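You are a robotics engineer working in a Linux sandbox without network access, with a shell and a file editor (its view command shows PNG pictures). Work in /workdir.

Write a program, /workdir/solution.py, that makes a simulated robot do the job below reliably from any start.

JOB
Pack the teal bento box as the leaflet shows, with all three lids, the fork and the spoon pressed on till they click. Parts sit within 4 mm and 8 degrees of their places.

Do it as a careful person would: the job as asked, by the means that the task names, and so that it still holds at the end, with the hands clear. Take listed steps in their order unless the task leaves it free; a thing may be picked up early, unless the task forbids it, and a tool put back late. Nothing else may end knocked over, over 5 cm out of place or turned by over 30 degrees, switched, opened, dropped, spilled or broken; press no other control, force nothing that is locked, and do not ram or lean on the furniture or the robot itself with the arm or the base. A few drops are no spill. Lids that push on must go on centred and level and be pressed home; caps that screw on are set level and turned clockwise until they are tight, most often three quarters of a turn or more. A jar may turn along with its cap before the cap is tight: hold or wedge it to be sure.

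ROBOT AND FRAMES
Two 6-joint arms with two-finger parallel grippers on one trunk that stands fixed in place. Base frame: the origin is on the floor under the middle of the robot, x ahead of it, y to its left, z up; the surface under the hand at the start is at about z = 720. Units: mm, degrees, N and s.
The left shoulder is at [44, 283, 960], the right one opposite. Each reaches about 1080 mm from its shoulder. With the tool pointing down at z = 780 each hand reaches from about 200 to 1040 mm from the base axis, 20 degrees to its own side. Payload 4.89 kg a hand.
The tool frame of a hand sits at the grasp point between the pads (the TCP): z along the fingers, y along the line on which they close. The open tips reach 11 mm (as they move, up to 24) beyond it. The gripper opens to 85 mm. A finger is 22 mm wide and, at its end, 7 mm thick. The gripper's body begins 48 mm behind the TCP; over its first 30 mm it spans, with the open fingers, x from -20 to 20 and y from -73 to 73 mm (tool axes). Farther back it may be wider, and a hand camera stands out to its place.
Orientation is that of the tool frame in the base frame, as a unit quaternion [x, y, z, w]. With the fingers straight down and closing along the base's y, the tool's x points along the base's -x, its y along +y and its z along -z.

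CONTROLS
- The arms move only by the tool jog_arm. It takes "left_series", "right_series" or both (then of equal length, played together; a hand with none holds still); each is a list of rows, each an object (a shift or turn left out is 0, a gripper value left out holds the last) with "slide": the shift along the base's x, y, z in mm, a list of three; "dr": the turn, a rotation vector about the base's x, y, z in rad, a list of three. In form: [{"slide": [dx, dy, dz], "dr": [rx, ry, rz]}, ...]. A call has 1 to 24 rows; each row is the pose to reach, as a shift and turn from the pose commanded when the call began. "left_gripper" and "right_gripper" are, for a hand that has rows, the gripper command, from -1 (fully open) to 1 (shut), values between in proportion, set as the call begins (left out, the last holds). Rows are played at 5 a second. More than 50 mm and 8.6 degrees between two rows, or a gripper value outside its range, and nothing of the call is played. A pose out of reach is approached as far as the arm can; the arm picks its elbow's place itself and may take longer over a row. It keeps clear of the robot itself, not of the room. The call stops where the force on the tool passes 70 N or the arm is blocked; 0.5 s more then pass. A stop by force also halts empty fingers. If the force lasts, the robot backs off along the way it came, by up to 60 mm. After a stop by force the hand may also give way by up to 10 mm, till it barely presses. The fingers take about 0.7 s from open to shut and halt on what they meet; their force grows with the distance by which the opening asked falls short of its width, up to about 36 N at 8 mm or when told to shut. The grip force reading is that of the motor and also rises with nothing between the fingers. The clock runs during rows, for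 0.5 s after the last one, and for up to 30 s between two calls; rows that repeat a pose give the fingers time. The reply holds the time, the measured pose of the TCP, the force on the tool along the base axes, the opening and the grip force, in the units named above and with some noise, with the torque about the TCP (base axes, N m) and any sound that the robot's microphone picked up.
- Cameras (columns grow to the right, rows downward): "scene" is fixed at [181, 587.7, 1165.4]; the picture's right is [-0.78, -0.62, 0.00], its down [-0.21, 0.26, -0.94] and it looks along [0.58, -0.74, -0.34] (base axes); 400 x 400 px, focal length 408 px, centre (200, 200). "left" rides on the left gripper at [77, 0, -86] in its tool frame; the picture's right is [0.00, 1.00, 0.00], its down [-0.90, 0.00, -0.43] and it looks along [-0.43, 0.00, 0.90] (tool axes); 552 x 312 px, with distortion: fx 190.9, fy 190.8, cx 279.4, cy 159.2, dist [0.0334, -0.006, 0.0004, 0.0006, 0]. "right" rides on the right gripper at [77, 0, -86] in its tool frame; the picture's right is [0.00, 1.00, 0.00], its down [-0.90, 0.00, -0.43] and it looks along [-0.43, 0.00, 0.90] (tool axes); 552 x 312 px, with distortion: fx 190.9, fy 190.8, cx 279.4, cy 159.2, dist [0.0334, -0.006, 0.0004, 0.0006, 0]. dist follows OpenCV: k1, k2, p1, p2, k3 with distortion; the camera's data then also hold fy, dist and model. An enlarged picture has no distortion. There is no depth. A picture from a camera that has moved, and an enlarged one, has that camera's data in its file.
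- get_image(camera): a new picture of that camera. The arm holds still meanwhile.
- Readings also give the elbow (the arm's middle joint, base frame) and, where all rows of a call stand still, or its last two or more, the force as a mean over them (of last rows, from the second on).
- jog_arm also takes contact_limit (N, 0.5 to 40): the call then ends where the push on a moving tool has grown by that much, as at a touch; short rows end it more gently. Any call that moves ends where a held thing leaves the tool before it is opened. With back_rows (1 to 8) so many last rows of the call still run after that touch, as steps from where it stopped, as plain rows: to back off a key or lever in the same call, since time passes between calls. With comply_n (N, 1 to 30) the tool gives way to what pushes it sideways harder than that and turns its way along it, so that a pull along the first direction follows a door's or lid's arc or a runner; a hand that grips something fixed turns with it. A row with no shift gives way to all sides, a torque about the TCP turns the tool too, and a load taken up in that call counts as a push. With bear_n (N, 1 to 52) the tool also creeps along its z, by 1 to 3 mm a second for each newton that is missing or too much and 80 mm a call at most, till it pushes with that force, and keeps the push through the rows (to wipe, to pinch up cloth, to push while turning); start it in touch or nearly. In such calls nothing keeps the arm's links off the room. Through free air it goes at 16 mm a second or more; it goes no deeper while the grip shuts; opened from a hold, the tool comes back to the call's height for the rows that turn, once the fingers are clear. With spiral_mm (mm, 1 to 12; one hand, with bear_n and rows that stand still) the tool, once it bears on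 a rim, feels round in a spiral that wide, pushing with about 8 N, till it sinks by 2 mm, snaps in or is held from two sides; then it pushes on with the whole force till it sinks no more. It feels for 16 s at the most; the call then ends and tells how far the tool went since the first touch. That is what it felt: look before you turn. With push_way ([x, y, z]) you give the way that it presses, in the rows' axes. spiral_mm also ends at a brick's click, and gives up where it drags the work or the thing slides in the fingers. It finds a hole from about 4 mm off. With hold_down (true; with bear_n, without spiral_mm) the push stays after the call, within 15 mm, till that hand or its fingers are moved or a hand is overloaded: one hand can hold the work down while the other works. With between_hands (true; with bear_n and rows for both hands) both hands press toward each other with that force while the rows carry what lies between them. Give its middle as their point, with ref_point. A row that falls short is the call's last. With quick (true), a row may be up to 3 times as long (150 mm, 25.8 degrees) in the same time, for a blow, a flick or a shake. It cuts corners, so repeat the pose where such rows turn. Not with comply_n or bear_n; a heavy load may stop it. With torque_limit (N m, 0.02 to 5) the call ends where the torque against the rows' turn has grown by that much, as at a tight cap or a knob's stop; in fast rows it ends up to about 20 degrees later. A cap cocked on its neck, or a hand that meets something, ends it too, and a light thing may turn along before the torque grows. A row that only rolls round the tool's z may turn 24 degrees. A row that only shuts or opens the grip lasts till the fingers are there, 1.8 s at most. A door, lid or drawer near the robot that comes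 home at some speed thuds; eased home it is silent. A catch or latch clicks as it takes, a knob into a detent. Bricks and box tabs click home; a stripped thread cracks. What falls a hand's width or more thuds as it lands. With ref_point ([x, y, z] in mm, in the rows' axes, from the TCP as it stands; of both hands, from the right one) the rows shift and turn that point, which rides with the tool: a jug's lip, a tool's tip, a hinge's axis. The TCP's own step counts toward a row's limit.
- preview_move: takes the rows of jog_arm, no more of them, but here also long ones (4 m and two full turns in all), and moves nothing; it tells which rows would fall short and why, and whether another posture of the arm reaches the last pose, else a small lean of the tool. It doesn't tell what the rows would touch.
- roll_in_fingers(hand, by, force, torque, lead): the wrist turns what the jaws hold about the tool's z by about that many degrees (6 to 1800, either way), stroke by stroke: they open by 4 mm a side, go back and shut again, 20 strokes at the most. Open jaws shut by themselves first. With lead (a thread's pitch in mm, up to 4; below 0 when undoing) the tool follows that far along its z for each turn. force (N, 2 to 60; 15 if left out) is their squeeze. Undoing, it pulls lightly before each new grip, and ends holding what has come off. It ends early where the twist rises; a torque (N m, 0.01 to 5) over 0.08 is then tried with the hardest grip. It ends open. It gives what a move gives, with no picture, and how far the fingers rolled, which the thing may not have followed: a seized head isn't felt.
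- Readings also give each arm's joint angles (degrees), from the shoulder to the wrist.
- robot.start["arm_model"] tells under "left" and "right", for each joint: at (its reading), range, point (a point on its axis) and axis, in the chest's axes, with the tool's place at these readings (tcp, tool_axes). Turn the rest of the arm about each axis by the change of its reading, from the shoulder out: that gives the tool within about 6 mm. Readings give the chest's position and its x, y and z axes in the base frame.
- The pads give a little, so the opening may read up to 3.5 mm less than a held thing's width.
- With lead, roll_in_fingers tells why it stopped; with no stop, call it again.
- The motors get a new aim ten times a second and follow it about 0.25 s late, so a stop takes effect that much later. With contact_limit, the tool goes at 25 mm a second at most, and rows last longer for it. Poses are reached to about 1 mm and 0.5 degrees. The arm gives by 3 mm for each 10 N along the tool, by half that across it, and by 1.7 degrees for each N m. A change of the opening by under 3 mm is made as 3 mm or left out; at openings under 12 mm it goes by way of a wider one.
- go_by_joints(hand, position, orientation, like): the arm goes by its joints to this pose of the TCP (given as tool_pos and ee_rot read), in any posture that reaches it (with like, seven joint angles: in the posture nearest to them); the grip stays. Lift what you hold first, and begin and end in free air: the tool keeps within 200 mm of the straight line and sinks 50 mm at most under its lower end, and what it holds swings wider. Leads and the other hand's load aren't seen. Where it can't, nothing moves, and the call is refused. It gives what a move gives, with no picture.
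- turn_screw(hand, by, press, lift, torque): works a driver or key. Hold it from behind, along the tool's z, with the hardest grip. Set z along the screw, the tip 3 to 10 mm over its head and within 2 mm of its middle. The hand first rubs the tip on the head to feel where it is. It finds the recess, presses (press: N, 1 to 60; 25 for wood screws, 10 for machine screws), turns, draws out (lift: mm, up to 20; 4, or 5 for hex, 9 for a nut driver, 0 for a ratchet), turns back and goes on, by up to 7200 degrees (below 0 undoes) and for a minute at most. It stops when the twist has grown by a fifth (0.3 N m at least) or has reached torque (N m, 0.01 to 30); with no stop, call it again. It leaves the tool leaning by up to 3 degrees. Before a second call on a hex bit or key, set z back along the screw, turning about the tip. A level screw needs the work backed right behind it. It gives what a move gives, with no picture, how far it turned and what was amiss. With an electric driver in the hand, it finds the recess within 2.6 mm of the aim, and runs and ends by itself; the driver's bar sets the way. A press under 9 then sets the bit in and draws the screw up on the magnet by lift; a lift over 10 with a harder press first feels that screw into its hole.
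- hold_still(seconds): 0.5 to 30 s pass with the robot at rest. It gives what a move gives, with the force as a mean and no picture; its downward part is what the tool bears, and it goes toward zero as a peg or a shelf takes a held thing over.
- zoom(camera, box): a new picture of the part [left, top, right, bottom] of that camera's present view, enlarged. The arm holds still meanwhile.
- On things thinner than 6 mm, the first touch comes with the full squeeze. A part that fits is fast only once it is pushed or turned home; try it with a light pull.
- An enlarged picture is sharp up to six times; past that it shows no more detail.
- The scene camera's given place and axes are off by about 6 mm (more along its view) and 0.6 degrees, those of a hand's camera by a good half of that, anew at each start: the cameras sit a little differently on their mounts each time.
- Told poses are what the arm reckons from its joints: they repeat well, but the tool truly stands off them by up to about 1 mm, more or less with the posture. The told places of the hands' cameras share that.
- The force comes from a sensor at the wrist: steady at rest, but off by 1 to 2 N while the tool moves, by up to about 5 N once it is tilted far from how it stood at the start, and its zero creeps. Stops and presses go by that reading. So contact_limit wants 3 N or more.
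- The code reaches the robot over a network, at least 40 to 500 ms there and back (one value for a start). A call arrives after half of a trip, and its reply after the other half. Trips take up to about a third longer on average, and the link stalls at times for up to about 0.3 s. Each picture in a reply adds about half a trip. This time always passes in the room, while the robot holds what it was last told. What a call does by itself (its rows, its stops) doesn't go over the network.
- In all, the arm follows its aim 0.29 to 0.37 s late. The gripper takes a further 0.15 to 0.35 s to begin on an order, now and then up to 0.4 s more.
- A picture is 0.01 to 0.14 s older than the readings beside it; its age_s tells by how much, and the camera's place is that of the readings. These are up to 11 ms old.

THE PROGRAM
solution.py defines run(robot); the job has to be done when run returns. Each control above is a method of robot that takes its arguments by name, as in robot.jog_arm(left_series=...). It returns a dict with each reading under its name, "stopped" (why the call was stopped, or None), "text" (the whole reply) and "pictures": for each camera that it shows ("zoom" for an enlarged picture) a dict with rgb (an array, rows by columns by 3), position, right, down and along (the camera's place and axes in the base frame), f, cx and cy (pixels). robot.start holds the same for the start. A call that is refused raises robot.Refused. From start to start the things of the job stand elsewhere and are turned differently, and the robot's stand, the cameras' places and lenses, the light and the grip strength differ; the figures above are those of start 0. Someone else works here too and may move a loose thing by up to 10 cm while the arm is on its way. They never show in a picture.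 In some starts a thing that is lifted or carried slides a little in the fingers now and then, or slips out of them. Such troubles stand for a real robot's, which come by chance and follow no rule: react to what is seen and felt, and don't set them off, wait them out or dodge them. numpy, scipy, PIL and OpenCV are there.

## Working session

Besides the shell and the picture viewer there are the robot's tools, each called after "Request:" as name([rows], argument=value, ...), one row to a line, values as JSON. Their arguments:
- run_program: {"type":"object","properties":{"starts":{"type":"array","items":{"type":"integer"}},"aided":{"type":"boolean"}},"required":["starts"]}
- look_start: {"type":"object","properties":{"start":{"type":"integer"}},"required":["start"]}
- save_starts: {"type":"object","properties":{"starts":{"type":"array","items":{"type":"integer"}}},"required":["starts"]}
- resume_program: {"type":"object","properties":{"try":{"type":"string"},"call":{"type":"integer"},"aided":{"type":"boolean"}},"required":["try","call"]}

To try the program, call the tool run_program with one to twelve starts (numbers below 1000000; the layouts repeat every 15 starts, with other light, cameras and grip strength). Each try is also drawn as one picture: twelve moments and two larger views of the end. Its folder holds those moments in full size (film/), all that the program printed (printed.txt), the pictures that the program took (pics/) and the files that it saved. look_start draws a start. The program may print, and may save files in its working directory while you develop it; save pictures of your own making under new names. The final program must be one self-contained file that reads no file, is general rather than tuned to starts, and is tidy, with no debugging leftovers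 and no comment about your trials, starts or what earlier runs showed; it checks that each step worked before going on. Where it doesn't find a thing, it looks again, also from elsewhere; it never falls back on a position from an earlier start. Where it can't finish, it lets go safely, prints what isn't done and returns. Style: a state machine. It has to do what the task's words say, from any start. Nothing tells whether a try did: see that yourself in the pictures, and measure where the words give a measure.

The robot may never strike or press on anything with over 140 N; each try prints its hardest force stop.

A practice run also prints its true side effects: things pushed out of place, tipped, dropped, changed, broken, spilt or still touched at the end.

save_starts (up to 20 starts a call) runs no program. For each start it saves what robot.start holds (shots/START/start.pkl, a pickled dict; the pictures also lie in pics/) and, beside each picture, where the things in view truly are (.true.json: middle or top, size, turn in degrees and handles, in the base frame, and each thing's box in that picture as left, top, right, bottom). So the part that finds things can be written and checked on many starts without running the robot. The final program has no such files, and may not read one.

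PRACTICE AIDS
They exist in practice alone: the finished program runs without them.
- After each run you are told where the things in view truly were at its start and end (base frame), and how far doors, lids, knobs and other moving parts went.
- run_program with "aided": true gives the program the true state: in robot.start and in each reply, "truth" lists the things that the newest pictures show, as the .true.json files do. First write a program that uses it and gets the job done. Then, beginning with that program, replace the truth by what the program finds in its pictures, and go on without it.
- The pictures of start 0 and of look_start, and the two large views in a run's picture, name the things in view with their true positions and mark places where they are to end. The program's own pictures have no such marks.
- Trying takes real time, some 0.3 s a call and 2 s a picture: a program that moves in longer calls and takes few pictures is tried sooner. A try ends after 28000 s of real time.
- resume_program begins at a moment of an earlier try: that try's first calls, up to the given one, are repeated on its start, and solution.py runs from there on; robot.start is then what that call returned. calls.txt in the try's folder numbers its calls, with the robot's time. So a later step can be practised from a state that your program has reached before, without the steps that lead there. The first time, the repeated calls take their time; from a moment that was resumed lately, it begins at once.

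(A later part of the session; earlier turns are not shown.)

```bash
cd /workdir; cat src/d_parts.py src/e_plan.py
```

```text
# ---------------------------------------------------------------------------------------------
# The box and its parts. Each rests on its own z = 0, with its long side along x.
# ---------------------------------------------------------------------------------------------

TABLE_Z, BOARD_Z = 720.0, 729.0
BOARD = (-205, 125), (-420, 420)
FLOOR, RIM = 4.0, 48.0
SEAT_X, SEAT_Y, SLOT_Y = 37.0, 75.0, 37.0
BOX = Outline(("teal",), [block((-78.8, 78.8), (-113.8, 113.8), (0, RIM))])


def frame_walls(half_x, half_y, thickness, zs):
    return ([block((-half_x, half_x), (side * half_y, side * (half_y - thickness)), zs) for side in (1, -1)]
            + [block((side * half_x, side * (half_x - thickness)), (-half_y, half_y), zs) for side in (1, -1)])


def fixtures():
    """What stands fast on the board with the box, as convex bodies in the box's frame."""
    ribs = [block((x * 68, x * 76), (y * 31, y * 43), (0, 40)) for x in (1, -1) for y in (1, -1)]
    rests = [block((-176, -84), (y - 5, y + 5), (0, 8)) for y in (-289, -225)]
    racks = [block((x - 9, x + 9), (352, 403), (0, 12)) for x in (-25, 65)]
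    holder = block((-165, -135), (-5, 85), (0, 23))
    floor = block((-79, 79), (-114, 114), (0, 8))
    return [floor, holder] + frame_walls(79, 114, 3, (0, RIM)) + ribs + rests + racks


@dataclass
class Hold:
    """Where the jaws, closing along y, take a resting thing.

    They meet faces that lie `width` apart and end at height `top`, at one of the `stations`
    along x, and reach down to height `low`. A hold with `lengthwise` closes along x about that
    point instead, and its stations lie along y.
    """
    width: float
    low: float
    top: float
    stations: tuple = (0,)
    lengthwise: float = None


@dataclass(eq=False)
class Kind:
    """A sort of part. It looks the same after each of its `turns` about z.

    A round one may also lie on its side, and is then taken by one of the holds in `lying`,
    with x along its axis.
    """
    name: str
    outline: Outline
    hold: Hold
    turns: tuple = (0,)
    lying: tuple = ()
    solids: list = None
    squeeze: float = 10.0

    def __post_init__(self):
        self.solids = self.solids or self.outline.bodies
        self.points = np.vstack(self.solids)
        self.height = float(self.points[:, 2].max())
        self.middle = (self.points.min(axis=0) + self.points.max(axis=0)) / 2
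        self.radius = float(np.linalg.norm(self.points - self.middle, axis=1).max())
        body = self.outline.bodies[0]
        spots = body[np.linspace(0, len(body) - 1, 24).astype(int)]
        self.shell = shell(*zip(self.points.min(axis=0), self.points.max(axis=0)), 15)
        self.filling = np.vstack([share * spots + (1 - share) * body.mean(axis=0) for share in (0.2, 0.4, 0.6, 0.8)])


ROUND = tuple(range(0, 360, 5))


def pot(name, colour):
    outline = Outline((colour,), [turned_body((23.6, 21.3), (23.6, 28.3))], [circle(23.6, 28.3), circle(21, 28.3)],
                      [turned_body((21.3, 0), (21.3, 22))])
    return Kind(name, outline, Hold(47, 16, 28), ROUND, [Hold(47, 13, 34, (24,))],
                [turned_body((21, 0), (23.5, 21), (23.5, 28.3))])


def cup(name, *colours):
    body = turned_body((20.3, 0), (24, 25.4))
    return Kind(name, Outline(colours, [body]), Hold(47.5, 13, 25), ROUND, [Hold(47.5, 13, 34, (21,))],
                [body, turned_body((19, 25), (17, 36))])


def cutlery(name, colour, head):
    handle = rounded_block((-25.5, 63), (-6.45, 6.45), (0, 9.2), 3)
    return Kind(name, Outline((colour,), [handle, head]), Hold(13, -1.5, 8, (13, 5, 22)))


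def big_lid():
    plate = block((-117.8, 117.8), (-82.8, 82.8), (0, 10.8))
    tray = [wall + (0, -TRAY_Y, 0) for wall in frame_walls(64.3, 27.4, 2.7, (11, 16.6))]
    clips = [block((x - 4, x + 4), (y - 10.5, y + 10.5), (11, 25)) for x in (-18, 46) for y in (FORK_Y, SPOON_Y)]
    outline = Outline(("lime",), [plate], [rectangle((-61.7, 61.7), (-TRAY_Y - 24.7, -TRAY_Y + 24.7), 16.6)])
    return Kind("big lid", outline, Hold(12, 15, 34, (0, 15, -15, 30, -30)),
                solids=[plate, block((-45, 45), (-6, 6), (11, 35))] + tray + clips)


TRAY_Y, FORK_Y, SPOON_Y = 49.1, 32.0, 64.0
DIVIDER = Kind("divider", Outline(("lime",), [block((-75, 75), (-1.5, 1.5), (0, 36))]),
               Hold(3, 19, 36, (0, 15, -15, 30, -30, 42, -42)), (0, 180))
PEPPER_POT, TOFU_POT = pot("pepper pot", "pepper"), pot("tofu pot", "tofu")
POT_LID = Kind("pot lid", Outline(("purple",), [turned_body((26.7, 0), (26.8, 9.5))], [circle(26.8, 9.5)]),
               Hold(53.6, 1.5, 9.5), ROUND)
CARROT_CUP, BROCCOLI_CUP = cup("carrot cup", "yellow", "orange"), cup("broccoli cup", "green")
WRAP = Kind("wrap", Outline(("warm",), [turned_body((20.8, 0), (20.9, 25.5))]), Hold(42, 10, 25), ROUND,
            [Hold(42, 11, 32, (15,))])
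PICK = Kind("pick", Outline(("red",), [turned_body((6.35, 21.3), (6.35, 32.4), (4.4, 35)),
                                       turned_body((0.65, 0), (1.75, 5.6), (1.75, 22))]),
            Hold(12.7, 23, 33), ROUND,
            [Hold(12.7, 1.2, 9, (29, 25, 21)), Hold(35, 1.2, 9, (0, 5, -5), 17.5), Hold(3.5, 1.2, 8, (7,))])
BIG_LID = big_lid()
ICE_PACK = Kind("ice pack", Outline(("blue",), [rounded_block((-60, 60), (-22.9, 22.9), (0, 17.8), 3.2)]),
                Hold(46, 7.5, 16, (0, 15, -15, 30, -30)), (0, 180))
FORK = cutlery("fork", "orange", np.array([(x, side * y, z) for x, y in ((-25.5, 6.5), (-35, 10.6), (-62.6, 10.6))
                                           for side in (1, -1) for z in (4, 6.3)]))
SPOON = cutlery("spoon", "pink", np.vstack([circle(1, 9) * (19, 13.1, 1), circle(1, 2) * (10, 7, 1)]) - (44.4, 0, 0))


@dataclass(eq=False)
class Thing:
    """One part, where it was last seen."""
    kind: Kind
    pose: np.ndarray
    packed: bool = False

    @property
    def middle(self):
        return apply(self.pose, self.kind.middle)

    def bodies(self):
        return [apply(self.pose, solid) for solid in self.kind.solids]


def laid_down(kind):
    """The pose of a round thing that lies on its side at the origin, its top toward +x."""
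    return shift(z=kind.hold.width / 2) @ turn("y", 90)


def resting_frame(kind, pose):
    """The frame that the thing rests in, and the holds that it offers there."""
    if not kind.lying or lean(pose) < 55:
        return pose, [kind.hold]
    axis = pose[:3, 2]
    across = unit(np.cross(UP, axis))
    frame = pose_of(pose[:3, 3], np.column_stack([axis, across, np.cross(axis, across)]))
    return frame @ shift(z=-kind.hold.width / 2), kind.lying


# ---------------------------------------------------------------------------------------------
# Planning
# ---------------------------------------------------------------------------------------------

HOVER = 45.0
TILTS = (0, 8, -8, 16, -16, 24, -24, 32, -32, 40, -40, 48, -48, 56, -56)
AMPLE_ROOM = 14.0
# How much wider than a thing the jaws stand at the least, to take it and to let it go.
TAKING_GAP, LEAVING_GAP = 5.0, 3.5


class Prism:
    """The space under a convex body."""

    def __init__(self, body):
        corners = cv2.convexHull(body[:, :2].astype(np.float32))
        corners = cv2.approxPolyDP(corners, 0.2, True)[:, 0].astype(float)
        normals = unit(np.roll(corners, -1, axis=0) - corners)[:, ::-1] * (1, -1)
        self.normals = normals * np.sign(normals[0] @ (corners[0] - corners.mean(axis=0)))
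        self.offsets = np.sum(self.normals * corners, axis=1)
        self.low, self.high, self.top = corners.min(axis=0), corners.max(axis=0), body[:, 2].max()

    def near(self, balls, reach):
        """The numbers of the balls that come within `reach` of it from the side, and their distances."""
        x, y, _, radius = balls.T
        reach = reach + radius
        index = np.flatnonzero((x > self.low[0] - reach) & (x < self.high[0] + reach)
                               & (y > self.low[1] - reach) & (y < self.high[1] + reach))
        return index, (balls[index, :2] @ self.normals.T - self.offsets).max(axis=1) - radius[index]


class Terrain:
    """All that stands on and around the table."""

    def __init__(self, box, things):
        ground = [block((-1500, 1500), (-1500, 1500), (TABLE_Z - BOARD_Z,)), block(*BOARD, (0,))]
        neighbours = [block((-400, 600), (side * 520, side * 1200), (120,)) for side in (1, -1)]
        leaflet = [block((148 + 0.38 * z, 600), (-240, 240), (z + 60,)) for z in range(0, 300, 60)]
        bodies = [apply(box, body) for body in ground + neighbours + leaflet + fixtures()]
        self.prisms = [Prism(body) for body in bodies + [body for thing in things for body in thing.bodies()]]

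    def room(self, balls, ample=AMPLE_ROOM):
        """How far each ball (x, y, z, radius) is, sideways, from all that reaches up to it."""
        flat = balls.reshape(-1, 4)
        order = np.argsort(flat[:, 2] - flat[:, 3])
        flat = np.asfortranarray(flat[order])
        bottoms, room = flat[:, 2] - flat[:, 3], np.full(len(flat), ample)
        for prism in self.prisms:
            index, gaps = prism.near(flat[:np.searchsorted(bottoms, prism.top + 0.5)], ample)
            room[order[index]] = np.minimum(room[order[index]], gaps)
        return room.reshape(balls.shape[:-1])

    def lift_for(self, balls, room):
        """How far the balls must rise to pass over all that lies within `room` of them."""
        flat = np.asfortranarray(balls.reshape(-1, 4))
        lift = -np.inf
        for prism in self.prisms:
            index, gaps = prism.near(flat, room)
            close = flat[index[gaps < room]]
            lift = max(lift, np.max(prism.top - close[:, 2] + close[:, 3], initial=-np.inf))
        return lift

    def height(self, points):
        """The height of the highest thing under or over each point."""
        flat = np.asfortranarray(np.insert(points.reshape(-1, 3), 3, 0, axis=1))
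        heights = np.full(len(flat), -np.inf)
        for prism in self.prisms:
            index, gaps = prism.near(flat, 0.0)
            heights[index[gaps < 0]] = np.maximum(heights[index[gaps < 0]], prism.top)
        return heights.reshape(points.shape[:-1])

    def shows(self, points, eye):
        """Which points can be seen from the eye."""
        rays = points[:, None] + np.arange(2, 120, 2.0)[:, None] * unit(eye - points)[:, None]
        return self.room(np.insert(rays + 2 * UP, 3, 0, axis=2), 1.0).min(axis=1) > 0.5


@cache
def jaw_pose(width, low, top, tilt):
    """The tool pose, tilted about y, whose pads reach down to `low` and meet the faces at x = 0."""
    pose = turn("y", tilt) @ DOWN
    pose[2, 3] = low - apply(pose, block((-11, 11), (0,), (tip_of(width),)))[:, 2].min()
    pad = apply(pose, block(np.linspace(-11, 11, 23), (0,), tip_of(width) - np.arange(0, 36)))
    pose[0, 3] = -pad[pad[:, 2] <= top, 0].mean()
    return pose


def grasps_of(kind, frame, hold):
    """The tool poses of a hold on a thing that rests in the frame, and what each costs."""
    if hold.lengthwise is not None:
        frame = frame @ shift(x=hold.lengthwise) @ turn("z", 90)
    turns = ROUND[::3] if hold is kind.hold and kind.turns is ROUND else (0, 180)
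    options = [(frame @ shift(x=station) @ turn("z", about) @ jaw_pose(hold.width, hold.low, hold.top, tilt),
                abs(station - hold.stations[0]) / (3 if kind is PICK else 15))
               for station in hold.stations for about in turns for tilt in TILTS]
    return [np.array(column) for column in zip(*options)]


def rate_poses(side, poses, opening, terrain):
    """For each tool pose: what it costs to go down to it with the jaws so open, and the room around them."""
    _, first, back = np.unique(np.round(poses.reshape(-1, 16) + 1e-4, 2) + 0.0, axis=0, return_index=True,
                               return_inverse=True)
    poses = poses[first]
    reach = np.minimum(spare_reach(side, poses), spare_reach(side, shift(z=HOVER) @ poses))
    roll = np.abs(roll_of(side, poses))
    tilt = np.degrees(np.arccos(np.clip(-poses[:, 2, 2], -1, 1)))
    able = (reach > 5) & (roll < ROLL_LIMIT) & (tilt < 62)
    rooms = np.zeros(len(poses))
    rooms[able] = terrain.room(robot_balls(side, poses[able], max(opening, 14))).min(axis=1)
    costs = 18 / np.maximum(rooms + 0.3, 0.3) + (tilt / 22) ** 2 + np.maximum(35 - reach, 0) / 10 + (roll / 170) ** 2
    return np.where(rooms > 0.2, costs, np.inf)[back.ravel()], rooms[back.ravel()]


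@dataclass
class Move:
    """One hand's way of taking a thing and setting it down at `place`."""
    cost: float
    side: int
    grasp: np.ndarray
    width: float
    room: float
    place: np.ndarray
    staged: bool = False


def plan_direct(kind, pose, place, sides, terrain):
    """The best single move of a thing from its pose to the place, or None."""
    frame, holds = resting_frame(kind, pose)
    places = np.array([place @ turn("z", about) for about in kind.turns])
    moves = []
    for (rank, hold), side in product(enumerate(holds), sides):
        tools, base = grasps_of(kind, frame, hold)
        taking, rooms = rate_poses(side, tools, hold.width + TAKING_GAP, terrain)
        usable = np.isfinite(taking)
        if not usable.any():
            continue
        grasps = inverse(pose) @ tools[usable]
        setting = rate_poses(side, (places[:, None] @ grasps).reshape(-1, 4, 4), hold.width + LEAVING_GAP, terrain)[0]
        total = setting.reshape(len(places), -1) + (taking + base)[usable] + 4 * rank
        about, best = np.unravel_index(np.argmin(total), total.shape)
        if np.isfinite(total[about, best]):
            moves.append(Move(total[about, best], side, grasps[best], hold.width, rooms[usable][best], places[about]))
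    return min(moves, key=lambda move: move.cost, default=None)


def plan_press(point, side, terrain):
    """The best tool pose for pressing down on the point with the shut fingers' tips, or None."""
    poses = np.array([shift(*point) @ turn("z", about) @ jaw_pose(0, 0, 0.2, tilt)
                      for about in ROUND[::3] for tilt in TILTS[:9]])
    costs = rate_poses(side, shift(z=1) @ poses, 0, terrain)[0]
    return poses[np.argmin(costs)] if np.isfinite(costs.min()) else None


def staging_places(kind, box, terrain):
    """Poses on free spots of the board in which the thing may be set down between two moves."""
    if kind is DIVIDER:
        return []
    if kind is PICK:
        rests = [turn("z", about) @ shift(x=-kind.middle[2]) @ laid_down(kind) for about in range(0, 360, 60)]
    else:
        rests = [turn("z", about) for about in range(0, 360 // len(kind.turns), 45)]
    (front, back), (right, left) = BOARD
    edge = min(kind.radius + 5, 65)
    grid = apply(box, block(np.arange(front + edge, back - edge, 12), np.arange(right + edge, left - edge, 12), (0,)))
    low, high = kind.points.min(axis=0), kind.points.max(axis=0)
    places = []
    for rest in rests:
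        footprint = apply(rest, shell(*zip(low, high), 16)) * (1, 1, 0)
        balls = np.insert(grid[:, None] + np.unique(footprint.round(1), axis=0) + 10 * UP, 3, 8, axis=2)
        room = terrain.room(balls, 30.0).min(axis=1)
        for _ in range(max(3, 6 // len(rests))):
            if room.max() > 0:
                spot = grid[np.argmax(room - 0.005 * np.abs(grid[:, 1]))]
                places.append(shift(*spot) @ rest)
                room[np.linalg.norm(grid - spot, axis=1) < 90] = 0
    return places


def plan_move(kind, pose, place, box, terrain, sides=(1, -1)):
    """The best next move toward the place: straight there, or by way of a free spot on the board."""
    best = plan_direct(kind, pose, place, sides, terrain)
    if best is not None and best.cost < 15:
        return best
    onward = [(plan_direct(kind, spot, place, (1, -1), terrain), spot) for spot in staging_places(kind, box, terrain)]
    for second, spot in sorted((pair for pair in onward if pair[0]), key=lambda pair: pair[0].cost)[:10]:
        first = plan_direct(kind, pose, spot, sides, terrain)
        if first is not None:
            first.cost, first.staged = max(first.cost, second.cost) + 4 + 0.2 * min(first.cost, second.cost), True
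            best = first if best is None or first.cost < best.cost else best
    return best
```

```bash
cd /workdir; cat src/f_hand.py src/g_find.py
```

```text
# ---------------------------------------------------------------------------------------------
# A hand with its camera
# ---------------------------------------------------------------------------------------------

class Blocked(Exception):
    """A move did not end where it should."""


class Hand:
    """One arm: its readings, its moves and its pictures. `load` holds points on what it carries."""

    def __init__(self, robot, name):
        self.robot, self.name = robot, name
        self.side = 1 if name == "left" else -1
        self.lens = robot.start["pictures"][name]
        self.mount, self.white, self.box = np.zeros(7), None, None
        self.heard = ""
        self.load = np.zeros((0, 3))
        self.read(robot.start)

    def read(self, reply):
        rotation = Rotation.from_quat(reply[self.name + "_ee_rot"]).as_matrix()
        self.pose = pose_of(reply[self.name + "_tool_pos"], rotation)
        self.width = float(np.clip(reply[self.name + "_grip_width"], 0, FULLY_OPEN + 1))
        self.force = np.array(reply[self.name + "_contact_force"])

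    def play(self, poses, opening=None, **options):
        """Moves through the poses; returns why the move was stopped, or None."""
        if opening is not None:
            options[self.name + "_gripper"] = float(np.clip(1 - 2 * opening / FULLY_OPEN, -1, 1))
        for first in range(0, len(poses), 24):
            rows = [{"slide": (pose[:3, 3] - self.pose[:3, 3]).tolist(), "dr": turn_between(self.pose, pose).tolist()}
                    for pose in poses[first:first + 24]]
            reply = self.robot.jog_arm(**{self.name + "_series": rows}, **options)
            self.read(reply)
            self.heard += reply["text"]
            if reply["stopped"]:
                return reply["stopped"]
        return None

    def grip(self, opening):
        self.play([self.pose] * 4, opening)

    def slide(self, goal, step=25.0, **options):
        """Moves in a straight line and settles there."""
        return self.play(straight_path(self.side, self.pose, goal, step) + [goal], **options)

    def within_reach(self, pose, spare=4.0):
        """The pose, drawn level toward the shoulder as far as it takes to reach it."""
        inward = shift(*(2 * unit((SHOULDER * (1, self.side, 1) - pose[:3, 3]) * (1, 1, 0))))
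        for _ in range(200):
            if spare_reach(self.side, pose) >= spare:
                break
            pose = inward @ pose
        return pose

    def path_through(self, corners, step=40.0):
        return [row for start, end in zip(corners, corners[1:]) for row in straight_path(self.side, start, end, step)]

    def level_for(self, corners, terrain, opening):
        """The height of the TCP at which the hand and its load clear all along the way, seen or not."""
        rows = np.array(corners[:1] + self.path_through(corners, 20.0))
        rows[:, 2, 3] = 0
        carried = np.insert(np.vstack([apply(row, self.load) for row in rows]), 3, 0, axis=1)
        balls = np.vstack([robot_balls(self.side, rows, opening).reshape(-1, 4), carried])
        return max(terrain.lift_for(balls, 12.0), BOARD_Z + 36 - np.min(balls[:, 2] - balls[:, 3])) + 12.0

    def above(self, pose, terrain, opening):
        """The pose, raised clear of all around it."""
        level = self.level_for([pose], terrain, opening)
        return self.within_reach(shift(z=max(level - pose[2, 3], 25)) @ pose)

    def travel(self, goal, terrain, opening=None):
        """Goes up, across and down to the goal."""
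        routes = []
        for back in (0, 70, 140):
            detour = [shift(x=-back) @ self.pose, shift(x=-back) @ goal] if back else []
            corners = [self.pose] + detour + [goal]
            level = self.level_for(corners, terrain, max(self.width, opening or 0))
            routes.append((max(level, self.pose[2, 3], goal[2, 3]) + back / 10, level, corners))
        _, level, corners = min(routes, key=lambda route: route[0])
        high = [self.within_reach(shift(z=max(level - corner[2, 3], 0)) @ corner) for corner in corners]
        rows = []
        for leg in ([self.pose, high[0]], high, [high[-1], goal]):
            if distance(leg[0], leg[-1]) > 2 or leg is high:
                rows += [self.within_reach(row, 1.0) for row in self.path_through(leg) + [leg[-1]]]
        stopped = self.play(rows + [goal], opening)
        if stopped or distance(self.pose, goal) > 5:
            raise Blocked(stopped or "the hand fell short of its goal")

    def feel_down(self, goal):
        """Goes down to the goal, unless it touches something; returns how far above the goal it ended."""
        self.play(straight_path(self.side, self.pose, goal, 5.0) + [goal], contact_limit=6)
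        return self.pose[2, 3] - goal[2, 3]

    def push_down(self, goal, force, firm=True):
        """Pushes slowly to the goal, if firm on against it, with that force; returns how far above it it ended."""
        beyond = shift(z=(-0.6 * force - 3) * firm) @ goal
        step = max(0.8, distance(self.pose, beyond) / 22.5)
        self.play(straight_path(self.side, self.pose, beyond, step)[:24], contact_limit=force)
        return self.pose[2, 3] - goal[2, 3]

    def rise(self, height):
        stopped = self.slide(self.within_reach(shift(z=height) @ self.pose), 20.0)
        if stopped:
            raise Blocked(stopped)

    def viewpoint(self, eye, target, terrain, roll):
        """A tool pose whose camera looks at the target from the eye, or from as near it as the arm gets."""
        inward = 20 * unit((SHOULDER * (1, self.side, 1) - eye) * (1, 1, 0))
        options = []
        for steps in range(16):
            place = eye + steps * inward
            camera = frame_along(place, target - place + (1e-3, 0, 0))
            poses = np.array([camera @ turn("z", about) @ inverse(CAMERA) for about in range(0, 360, 10)])
            rolls, tilts = roll_of(self.side, poses), np.degrees(np.arccos(-poses[:, 2, 2]))
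            able = (spare_reach(self.side, poses) > 25) & (np.abs(rolls) < ROLL_LIMIT) & (tilts < 60)
            able &= terrain.room(robot_balls(self.side, poses, FULLY_OPEN) - (0, 0, 20, 0)).min(axis=1) >= AMPLE_ROOM
            costs = steps + np.abs(rolls - roll) / 30 + (tilts / 45) ** 2
            options += list(zip(costs[able], poses[able]))
        if not options:
            raise Blocked("there is no way to look at that spot")
        return min(options, key=lambda option: option[0])[1]

    def picture(self, left, top, right, bottom):
        """An enlarged picture of that part of the camera's view, with the fingers marked as hiding it."""
        reply = self.robot.zoom(camera=self.name, box=[int(left), int(top), int(right), int(bottom)])
        picture = reply["pictures"]["zoom"]
        if self.white is None:
            self.white = white_of(picture["rgb"])
        view = View(picture, self.pose[:3, 3], self.mount, self.white)
        view.width, self.pose = self.width, view.tool
        for body in finger_bodies(self.width):
            view.hide(apply(view.tool, body), 1.5)
        return view

    def look_at(self, points):
        """A picture that shows the points as large as it can."""
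        rows, columns = np.shape(self.lens["rgb"])[:2]
        local = apply(inverse(self.pose @ CAMERA @ nudged(np.eye(4), self.mount)), points)
        pixels = local[:, :2] / np.maximum(local[:, 2:], 30) * self.lens["f"] + (self.lens["cx"], self.lens["cy"])
        low, high = np.clip([pixels.min(axis=0), pixels.max(axis=0)], 0, (columns, rows))
        half = np.clip(np.max((high - low + 8) / (columns, rows)), 0.2, 0.8) * np.array([columns, rows]) / 2
        middle = np.clip((low + high) / 2, half, (columns, rows) - half)
        return self.picture(*(middle - half), *(middle + half))


# ---------------------------------------------------------------------------------------------
# Finding the box and the parts
# ---------------------------------------------------------------------------------------------

def find_box(view):
    """The box's pose from one picture, or None."""
    teal = ((view.mask("teal") > 0.5) & (view.clear > 0)).astype(np.uint8)
    count, labels, stats, _ = cv2.connectedComponentsWithStats(teal)
    for label in 1 + np.argsort(-stats[1:count, cv2.CC_STAT_AREA])[:3]:
        points = view.on_level(np.argwhere(labels == label)[:, ::-1], BOARD_Z + RIM / 2)
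        middle, _, angle = cv2.minAreaRect(points[:, :2].astype(np.float32))
        starts = [shift(*middle, BOARD_Z) @ turn("z", (about + 90) % 180 - 90) for about in (angle, angle + 90)]
        best = max((fit(BOX, start, [view], (30, 30, 8, 0, 0, 10), 25) for start in starts), key=lambda one: one.match)
        if best.match > 0.55 and best.shown > 0.6:
            return shift(z=BOARD_Z - best.pose[2, 3]) @ best.pose
    return None


def calibrate(views, box):
    """Fits the camera's mount and the box's pose to pictures of the box and the hand's own pads."""
    def errors(values):
        for view in views + pad_views:
            view.set_mount(values[:7])
        pose = nudged(box, values[7:])
        return np.concatenate([edge_errors(edges, pose, view) for edges, view in zip(on_box, views)]
                              + [edge_errors(edges, view.tool, view) for edges, view in zip(on_pads, pad_views)])

    spread = np.array([4, 4, 4, 0.01, 0.01, 0.01, 0.004, 15, 15, 0.3, 1e-6, 1e-6, 0.03])
    values, pad_views = np.zeros(13), [copy(view) for view in views]
    for reach in (12, 9, 6, 4, 3, 2, 1.5, 1.2):
        on_box, on_pads = [], []
        for view, pad_view in zip(views, pad_views):
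            bodies = finger_bodies(view.width)
            for one, hiding, margin in ((view, bodies, reach / 2), (pad_view, bodies[2:], 1.0)):
                one.set_mount(values[:7])
                one.clear = np.ones_like(one.clear)
                for body in hiding:
                    one.hide(apply(one.tool, body), margin)
            on_box.append(find_edges(BOX, nudged(box, values[7:]), view, reach))
            on_pads.append(find_edges(Outline(("dark",), bodies[:2], shade=1), view.tool, pad_view, reach * 0.7))
        values = solve(errors, values, spread, reach / 2)
    seen = sum(edges["seen"] for edges in on_box + on_pads)
    return values[:7], Fit(nudged(box, values[7:]), np.sum(np.abs(errors(values)) < 0.8) / max(seen, 1), 1.0)


def plainest(*fits):
    """The first of the fits that matches about as well as any."""
    return next(one for one in fits if one.match >= max(other.match for other in fits) - 0.07)


def levelled(kind, pose, levels=()):
    """The pose, turned level about the thing's middle and set down on the nearest of the levels."""
    frame = resting_frame(kind, pose)[0]
    middle = apply(inverse(frame) @ pose, kind.middle)
    flat = shift(*apply(pose, kind.middle)) @ turn("z", heading(frame)) @ shift(*-middle)
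    flat[2, 3] = min(levels, key=lambda level: abs(level - flat[2, 3]), default=flat[2, 3])
    return flat @ inverse(frame) @ pose


def measure(kind, pose, views, terrain, levels, reach=8.0):
    """Fits a thing near the pose: flat on one of the levels, unless it plainly lies otherwise."""
    def fit_from(start, reach, rise, tilt):
        return fit(kind.outline, start, views, (reach, reach, rise, tilt, tilt, 10), reach, terrain)

    level = fit_from(levelled(kind, pose), reach, 4, 0)
    free = max(fit_from(level.pose, 2.4, 3, 10), fit_from(pose, 3, 3, 10), fit_from(pose, reach, reach, 10),
               key=lambda one: one.match)
    level = max(level, fit_from(levelled(kind, free.pose), 2.4, 3, 0), key=lambda one: one.match)
    return plainest(fit_from(levelled(kind, level.pose, levels), 2.4, 0, 0), level, free)


def measure_held(kind, held, view):
    """Fits a thing between the pads, where it may have slid or swung; poses are in the tool frame."""
    fits = []
    for spread, reach in (((0.5, 0.1, 0.2, 0, 0, 0), 2), ((3, 0.1, 3, 0, 0, 0), 6), ((4, 0.3, 4, 1, 10, 1), 4),
                          ((6, 0.3, 6, 1, 15, 1), 9), ((10, 0.3, 10, 1, 25, 1), 18)):
        fits.append(fit(kind.outline, view.tool @ held, [view], spread, reach, axes=view.tool[:3, :3]))
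    best = plainest(*fits)
    return Fit(inverse(view.tool) @ best.pose, best.match, best.shown)


def colour_share(kind, pose, views, terrain):
    """The share of the thing's visible inside that has its colours, in the view that shows most of them."""
    points = apply(pose, kind.filling)
    shares = [0.0]
    for view in views:
        pixels = view.project(points)
        seen = (view.sample(view.clear, pixels) > 0.99) & terrain.shows(points, view.eye)
        if seen.mean() > 0.3:
            shares.append(float(view.sample(view.mask(*kind.outline.colours), pixels)[seen].mean()))
    return max(shares)


CELL = 2.0


def footprint(bodies, shape, origin):
    """The cells that the bodies cover, seen from above, in a map that begins at `origin`."""
    cells = np.zeros(shape, np.uint8)
    for body in bodies:
        corners = np.round(16 * (body[:, :2] - origin)[:, ::-1] / CELL).astype(np.int32)
        cv2.fillConvexPoly(cells, cv2.convexHull(corners), 1, shift=4)
    return cells


def widened(cells, margin):
    return cv2.dilate(cells, np.ones((2 * margin + 1,) * 2, np.uint8))


@cache
def stencils(kind, lying):
    """The poses in which a thing may rest about the origin, each with a filter that answers to it."""
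    rest = (laid_down(kind) if lying else np.eye(4)) @ shift(*(-kind.middle * (1, 1, lying)))
    half = math.ceil(kind.radius / CELL) + 5
    found = []
    for about in range(0, 360 if lying else min(360 // len(kind.turns), 180), 15 if lying else 6):
        pose = turn("z", about) @ rest
        inside = footprint([apply(pose, body) for body in kind.outline.bodies], (2 * half + 1,) * 2, -half * CELL)
        ring = widened(inside, 4) - inside
        found.append((pose, (inside / inside.sum() - 0.6 * ring / ring.sum()).astype(np.float32)))
    return found


class TableMap:
    """The table seen from above, put together from several views."""

    def __init__(self, views, box, things):
        self.views, self.box, self.things = views, box, list(things)
        xs, ys = np.arange(-280, 260, CELL), np.arange(-480, 480, CELL)
        cells = block(xs, ys, (0,)).reshape(len(xs), len(ys), 3)
        self.origin = cells[0, 0, :2].copy()
        self.leaflet = (cells[..., 0] > 185) & (np.abs(cells[..., 1]) < 250)
        self.ground = apply(box, cells)
        heights = Terrain(box, things).height(self.ground).astype(np.float32)
        self.ground[..., 2] = cv2.medianBlur(cv2.morphologyEx(heights, cv2.MORPH_OPEN, np.ones((8, 8))), 3)

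    def cells_of(self, bodies):
        return footprint([apply(inverse(self.box), body) for body in bodies], self.leaflet.shape, self.origin)

    def colour(self, colours, height):
        """How much of the colours lies at that height over each cell, known things and the leaflet aside."""
        total, weight = 0.0, 0.01
        for view in self.views:
            pixels = view.project(self.ground + height * UP)
            clear = view.sample(view.clear, pixels)
            total, weight = total + clear * view.sample(view.mask(*colours), pixels), weight + clear
        colour = total / weight * ~self.leaflet
        for thing in self.things:
            cells = self.cells_of(thing.bodies())
            if np.sum(colour * cells) > 0.2 * cells.sum():
                colour *= 1 - widened(cells, 2)
        return colour

    def likely_poses(self, kind, lying, count):
        poses, filters = zip(*stencils(kind, lying))
        colour = self.colour(kind.outline.colours, apply(poses[0], kind.outline.bodies[0])[:, 2].mean())
        scores = np.array([cv2.filter2D(colour, -1, one, borderType=cv2.BORDER_CONSTANT) for one in filters])
        best, found = scores.max(axis=0), []
        while len(found) < count and best.max() > 0.15:
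            cell = np.unravel_index(np.argmax(best), best.shape)
            rest = poses[np.argmax(scores[:, cell[0], cell[1]])]
            found.append(pose_of(self.ground[cell], self.box[:3, :3]) @ rest)
            best[widened(self.cells_of([apply(found[-1], kind.points)]), 6) > 0] = 0
        return found

    def confirm(self, kind, pose, terrain):
        """The best fit of a thing at the pose, either way round; None unless outline and colour agree."""
        views = [view for view in self.views
                 if view.sample(view.clear, view.project(apply(pose, kind.filling))).mean() > 0.3]
        if not views:
            return None
        middle = shift(*apply(pose, kind.middle))
        lopsided = len(kind.turns) == 1 or lean(pose) > 55
        starts = [middle @ turn("z", about) @ inverse(middle) @ pose for about in (0, 180)[:1 + lopsided]]
        best = max((fit(kind.outline, start, views, (8, 8, 5, 6, 6, 8), 8, terrain) for start in starts),
                   key=lambda one: one.match)
        return best if best.match > 0.45 and colour_share(kind, best.pose, views, terrain) > 0.65 else None

    def find(self, kind, count):
        """Adds up to `count` things of the kind to the known things."""
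        terrain = Terrain(self.box, [thing for thing in self.things if thing.packed])
        for lying in ((True, False) if kind is PICK else (False, True) if kind.lying else (False,)):
            fits = [self.confirm(kind, pose, terrain) for pose in self.likely_poses(kind, lying, count + 2)]
            for one in sorted(filter(None, fits), key=lambda one: -one.match):
                thing = Thing(kind, one.pose)
                if count and all(np.linalg.norm(thing.middle - other.middle) > 12 for other in self.things):
                    self.things.append(thing)
                    count -= 1
            if not count:
                break
```

```bash
cd /workdir; cat src/h_task.py
```

```text
# ---------------------------------------------------------------------------------------------
# The job
# ---------------------------------------------------------------------------------------------

@dataclass(eq=False)
class Step:
    """One part's place, given in the frame of the box or of the part of the `base` step.

    The part meets its seat `entry` mm above its place, and the jaws let go of it `short` mm above
    it. If it is then too high or has yet to click, the shut fingers press on its `spots`.
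    """
    name: str
    kind: Kind
    offset: np.ndarray
    entry: float
    base: "Step" = None
    short: float = 0.0
    spots: tuple = ()
    force: float = 15.0
    clicks: bool = False
    thing: Thing = None
    tries: int = 0


def leaflet_steps():
    """The steps in the leaflet's order. The back of the box is +x, and its left is +y."""
    def seated(name, kind, x, y):
        return Step(name, kind, shift(x * SEAT_X, y * SEAT_Y, FLOOR), 5)

    dividers = [Step(name + " divider", DIVIDER, shift(0, y * SLOT_Y, FLOOR), RIM - FLOOR, spots=[(0, 0, 36)])
                for name, y in (("right", -1), ("left", 1))]
    pots = [seated("pepper pot", PEPPER_POT, 1, -1), seated("tofu pot", TOFU_POT, -1, -1)]
    lids = [Step(one.name + "'s lid", POT_LID, shift(z=22), 6, one, 0, [(0, 0, 9.5)], 35, True) for one in pots]
    cups = [seated("carrot cup", CARROT_CUP, 1, 0), seated("broccoli cup", BROCCOLI_CUP, -1, 0)]
    wraps = [seated("back wrap", WRAP, 1, 1), seated("front wrap", WRAP, -1, 1)]
    picks = [Step(one.name + "'s pick", PICK, shift(z=4.2), 21, one, 8, [(0, 0, 35)], 12) for one in wraps]
    lid = Step("big lid", BIG_LID, shift(z=40) @ turn("z", 90), 8, None, 0, [(0, 0, 35)], 38, True)
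    ice = Step("ice pack", ICE_PACK, shift(0, -TRAY_Y, 11), 6, lid)
    cutlery = [Step(kind.name, kind, shift(-1, y, 15), 10, lid, 0, [(14, 0, 9.2)], 35, True)
               for kind, y in ((FORK, FORK_Y), (SPOON, SPOON_Y))]
    return dividers + pots + lids + cups + wraps + picks + [lid, ice] + cutlery


SEARCH_ORDER = (BIG_LID, ICE_PACK, POT_LID, SPOON, CARROT_CUP, BROCCOLI_CUP, FORK, PEPPER_POT, TOFU_POT, DIVIDER,
                WRAP, PICK)
SURVEY_TARGETS = ((70, 110), (50, 340), (-160, 340), (-160, 110))
SURVEY_EYES = ((0, 0, 390), (-120, 60, 330), (40, -110, 330), (-60, -40, 460))
MOST_TRIES, MOST_TROUBLES = 8, 40


class Packer:
    """The state machine. Each state is a method that returns the next state, or None at the end."""

    def __init__(self, robot):
        self.robot = robot
        self.hands = {side: Hand(robot, name) for side, name in ((1, "left"), (-1, "right"))}
        self.hand = self.hands[-1]
        self.steps, self.things = leaflet_steps(), []
        self.step = self.thing = self.move = self.held = self.place = None
        self.misses = self.troubles = self.presses = 0

    def run(self):
        state = self.seek_box
        while state is not None:
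            try:
                state = state()
            except (Blocked, self.robot.Refused) as trouble:
                print("Trouble:", trouble)
                self.troubles += 1
                state = self.recover if self.troubles < MOST_TROUBLES else None
        undone = [step.name for step in self.steps if step.thing is None]
        print("Not done: " + ", ".join(undone) if undone else "The box is packed.")

    # What the states share

    def terrain(self, *without):
        return Terrain(self.hand.box, [thing for thing in self.things if thing not in without])

    def base_of(self, step):
        return step.base.thing.pose if step.base else self.hand.box

    def levels(self, *more):
        """The heights that things are known to rest on: the table, the board and the cutlery rests."""
        return [self.hand.box[2, 3] + level for level in (TABLE_Z - BOARD_Z, 0, 8)] + list(more)

    def over_box(self, thing):
        return bool(np.all(np.abs(apply(inverse(self.hand.box), thing.middle)[:2]) < (85, 120)))

    def park(self):
        home = shift(430, 450 * self.hand.side, 1030) @ DOWN
        if distance(self.hand.pose, home) > 20:
            self.hand.travel(home, self.terrain())

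    def use(self, side):
        """Makes that side's hand the working one, with the other out of its way."""
        if side != self.hand.side:
            self.park()
            before, self.hand = self.hand, self.hands[side]
            for thing in self.things:
                thing.pose = self.hand.box @ inverse(before.box) @ thing.pose

    def look_twice(self, tool, points, terrain, opening=None, order=(1, 0)):
        """Pictures of the points from two places over the tool pose, one of them off to its side."""
        inward = np.sign(tool[:3, 1] @ (SHOULDER * (1, self.hand.side, 1) - tool[:3, 3]))
        away = (50 * inward * tool[:3, 1] - 25 * tool[:3, 0]) * (1, 1, 0) + 20 * UP
        views = []
        for share in order:
            aside = shift(*(share * away)) @ tool
            self.hand.travel(self.hand.above(aside, terrain, opening or self.hand.width), terrain, opening)
            views.append(self.hand.look_at(np.vstack([points, apply(self.hand.pose, self.hand.load)])))
        return views

    # The states

    def seek_box(self):
        for hand in self.hands.values():
            hand.slide(shift(430, 450 * hand.side, 1030) @ DOWN, 40, opening=FULLY_OPEN)
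        for x, y in product((640, 520, 740), (-80, 150, -300)):
            self.hand.slide(self.hand.within_reach(shift(x, y, 1080) @ DOWN, 20), 40)
            box = find_box(self.hand.picture(60, 60, 500, 309))
            if box is not None:
                for hand in self.hands.values():
                    hand.box = box
                return self.calibrate_cameras
        print("The teal box is not in sight.")
        return None

    def calibrate_cameras(self):
        for side in (-1, 1):
            self.use(side)
            hand, terrain, views = self.hand, self.terrain(), []
            for (x, y, z), roll, opening in (((-90, 0, 290), 0, 85), ((0, 90, 300), -80, 70), ((-60, 30, 420), 0, 55),
                                             ((-40, -60, 290), 80, 40), ((30, 20, 330), 155, 25)):
                eye = hand.box[:3, 3] + (x, y * side, z)
                hand.travel(hand.viewpoint(eye, hand.box[:3, 3] + 40 * UP, terrain, roll * side), terrain, opening)
                views.append(hand.picture(130, 80, 430, 250))
            mount, found = calibrate(views, hand.box)
            if found.match < 0.6:
                raise Blocked("the box's outline does not fit the pictures")
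            hand.mount, hand.box = mount, found.pose
        return self.survey

    def survey(self):
        """Looks over the whole table for the loose parts; after a miss, from other places."""
        views = []
        for side in (self.hand.side, -self.hand.side):
            self.use(side)
            hand, terrain = self.hand, self.terrain()
            for x, y in SURVEY_TARGETS:
                target = apply(hand.box, (x, y * side, 0))
                eye = target + np.multiply(SURVEY_EYES[self.misses % len(SURVEY_EYES)], (1, side, 1))
                hand.travel(hand.viewpoint(eye, target, terrain, roll_of(side, hand.pose)), terrain, FULLY_OPEN)
                views.append(hand.picture(135, 78, 425, 242))
        table = TableMap(views, self.hand.box, [thing for thing in self.things if thing.packed])
        for kind in SEARCH_ORDER:
            count = sum(step.kind is kind and step.thing is None for step in self.steps)
            if count:
                table.find(kind, count)
        self.things = table.things
        return self.choose

    def choose(self):
        """Takes the next step in hand, and picks the part, the hand and the grasp for it."""
        step = self.step = next((step for step in self.steps if step.thing is None), None)
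        if step is None or step.tries >= MOST_TRIES:
            return self.finish
        loose = [thing for thing in self.things if thing.kind is step.kind and not thing.packed]
        loose = [thing for thing in loose if self.over_box(thing)] or loose
        place = self.base_of(step) @ step.offset @ shift(z=step.short)
        plans = [(plan_move(step.kind, thing.pose, place, self.hand.box, self.terrain(thing)), thing) for thing in loose]
        plans = [plan for plan in plans if plan[0] is not None]
        step.tries += 1
        if not plans:
            self.misses += 1
            return self.survey
        self.move, self.thing = min(plans, key=lambda plan: plan[0].cost)
        self.move.place = inverse(self.hand.box) @ self.move.place
        self.use(self.move.side)
        self.move.place = self.hand.box @ self.move.place
        self.presses = 0
        return self.sight

    def sight(self):
        """Measures the part from close by."""
        thing, move = self.thing, self.move
        views = self.look_twice(thing.pose @ move.grasp, apply(thing.pose, 1.2 * thing.kind.shell), self.terrain(),
                                min(move.width + 36, FULLY_OPEN))
        terrain = self.terrain(thing)
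        found = measure(thing.kind, thing.pose, views, terrain, self.levels())
        if found.match < 0.5 or colour_share(thing.kind, found.pose, views[1:], terrain) < 0.5:
            return self.survey
        before, thing.pose = thing.pose @ move.grasp, found.pose
        cost, room = rate_poses(move.side, np.array([before, thing.pose @ move.grasp]), move.width + TAKING_GAP, terrain)
        move.room = room[1]
        return self.grasp if cost[1] < cost[0] + 6 else self.choose

    def grasp(self):
        hand, thing, move = self.hand, self.thing, self.move
        tool = thing.pose @ move.grasp
        opening = min(max(move.width + TAKING_GAP + move.room, 14), FULLY_OPEN)
        hand.travel(hand.above(tool, self.terrain(), opening), self.terrain(), opening)
        if hand.feel_down(tool) > 2.5:
            raise Blocked("the fingers met something on their way down")
        hand.grip(move.width - thing.kind.squeeze)
        if not move.width - 5 < hand.width < move.width + 3:
            raise Blocked("the fingers did not close on the " + thing.kind.name)
        self.held, hand.heard = inverse(hand.pose) @ thing.pose, ""
        self.held[1, 3] = inverse(move.grasp)[1, 3]
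        hand.load = apply(self.held, thing.kind.shell)
        return self.carry

    def carry(self):
        """Brings the part over its place, and measures both it and what it goes onto."""
        hand, thing, move, step = self.hand, self.thing, self.move, self.step
        view, = self.look_twice(move.place @ inverse(self.held), apply(move.place, 1.3 * thing.kind.shell),
                                self.terrain(thing), order=(0,))
        found = measure_held(thing.kind, self.held, view)
        self.held, self.place = found.pose if found.match > 0.5 else self.held, move.place
        if step.base and not move.staged:
            for solid in thing.kind.solids:
                view.hide(apply(view.tool @ self.held, solid), 2.0)
            base = step.base.thing
            found = fit(base.kind.outline, base.pose, [view], (1, 1, 0, 0, 0, 0.3), 2.4, self.terrain(thing, base))
            if found.match > 0.6 and found.shown > 0.2:
                self.place, base.pose = found.pose @ inverse(base.pose) @ move.place, found.pose
        return self.set_down

    def set_down(self):
        """Lowers the part into its seat."""
        hand, step, terrain = self.hand, self.step, self.terrain(self.thing)
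        tool = self.place @ inverse(self.held)
        entry = 0 if self.move.staged else step.entry - step.short
        hand.travel(hand.above(tool, terrain, hand.width), terrain)
        if step.kind is DIVIDER and not self.move.staged:
            tool = self.thread_in(tool)
        elif hand.feel_down(shift(z=entry + 3) @ tool) > 2:
            raise Blocked("the " + step.kind.name + " met something on its way down")
        hand.push_down(tool, 5 if self.move.staged else 10, not step.short)
        return self.release

    def thread_in(self, tool):
        """A divider is nearly as long as the box is wide: it passes the rim askew and is then turned square."""
        hand, free = self.hand, self.hand.force
        square = shift(z=RIM - FLOOR - 4) @ tool
        askew = max((square @ self.held @ turn("z", about) @ inverse(self.held) for about in (18, -18)),
                    key=lambda pose: min(spare_reach(hand.side, pose), ROLL_LIMIT - abs(roll_of(hand.side, pose))))
        hand.slide(shift(z=9) @ askew)
        if hand.feel_down(askew) > 2:
            raise Blocked("the divider met something on its way down")
        hand.play(rows_between(askew, square, 9) + [square])
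        push = (hand.force - free) @ self.place[:3, 0]
        return shift(*(0.7 * np.sign(push) * (abs(push) > 1.5) * self.place[:3, 0])) @ shift(*(hand.pose - square)[:2, 3]) @ tool

    def release(self):
        hand, thing = self.hand, self.thing
        thing.pose = hand.pose @ self.held
        room = rate_poses(hand.side, hand.pose[None], self.move.width + LEAVING_GAP, self.terrain(thing))[1][0]
        hand.grip(min(max(self.move.width + LEAVING_GAP + max(room, 0), 14), FULLY_OPEN))
        hand.load, self.held = np.zeros((0, 3)), None
        hand.rise(HOVER)
        return self.check

    def check(self):
        """Measures the part where it was let go."""
        hand, thing, step = self.hand, self.thing, self.step
        views = self.look_twice(shift(z=-HOVER) @ hand.pose, apply(self.place, 1.2 * thing.kind.shell), self.terrain(),
                                min(self.move.width + 36, FULLY_OPEN), (0, 1))
        home = self.place if self.move.staged else self.base_of(step) @ step.offset
        found = measure(thing.kind, thing.pose, views, self.terrain(thing), self.levels(home[2, 3]))
        if found.match < 0.5:
            return self.survey
        thing.pose = found.pose
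        aside, high = np.linalg.norm((thing.pose - home)[:2, 3]), thing.pose[2, 3] - home[2, 3]
        if self.move.staged or aside > 3 or lean(thing.pose) > 10 or high > step.entry + 2:
            return self.choose
        clicked = "snap" in hand.heard or "click" in hand.heard
        if high < 2.5 and lean(thing.pose) < 5 and (clicked or not step.clicks or self.presses == 2):
            step.thing, thing.packed = thing, True
        elif step.spots and self.presses < 2:
            return self.press
        return self.choose

    def press(self):
        """Presses the part home with the shut fingers."""
        hand, thing, step = self.hand, self.thing, self.step
        self.presses += 1
        for spot in step.spots:
            depth = max(thing.pose[2, 3] - (self.base_of(step) @ step.offset)[2, 3], 0)
            tool = plan_press(apply(thing.pose, spot) - depth * UP, hand.side, self.terrain(thing))
            if tool is None:
                return self.choose
            hand.travel(hand.above(shift(z=depth) @ tool, self.terrain(), 0), self.terrain(), 0)
            hand.feel_down(shift(z=depth + 3) @ tool)
            thing.pose = shift(z=np.clip(hand.push_down(tool, step.force), 0, depth) - depth) @ thing.pose
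            hand.rise(HOVER)
        return self.check

    def recover(self):
        """Lets go of what the hand may hold, draws it back and takes stock again."""
        hand = self.hand
        if hand.box is None:
            return self.seek_box
        hand.load, self.held = np.zeros((0, 3)), None
        hand.grip(min(hand.width + 8, FULLY_OPEN))
        hand.rise(HOVER)
        return self.survey if all(hand.mount.any() for hand in self.hands.values()) else self.calibrate_cameras

    def finish(self):
        self.park()
        return None


def run(robot):
    Packer(robot).run()
```

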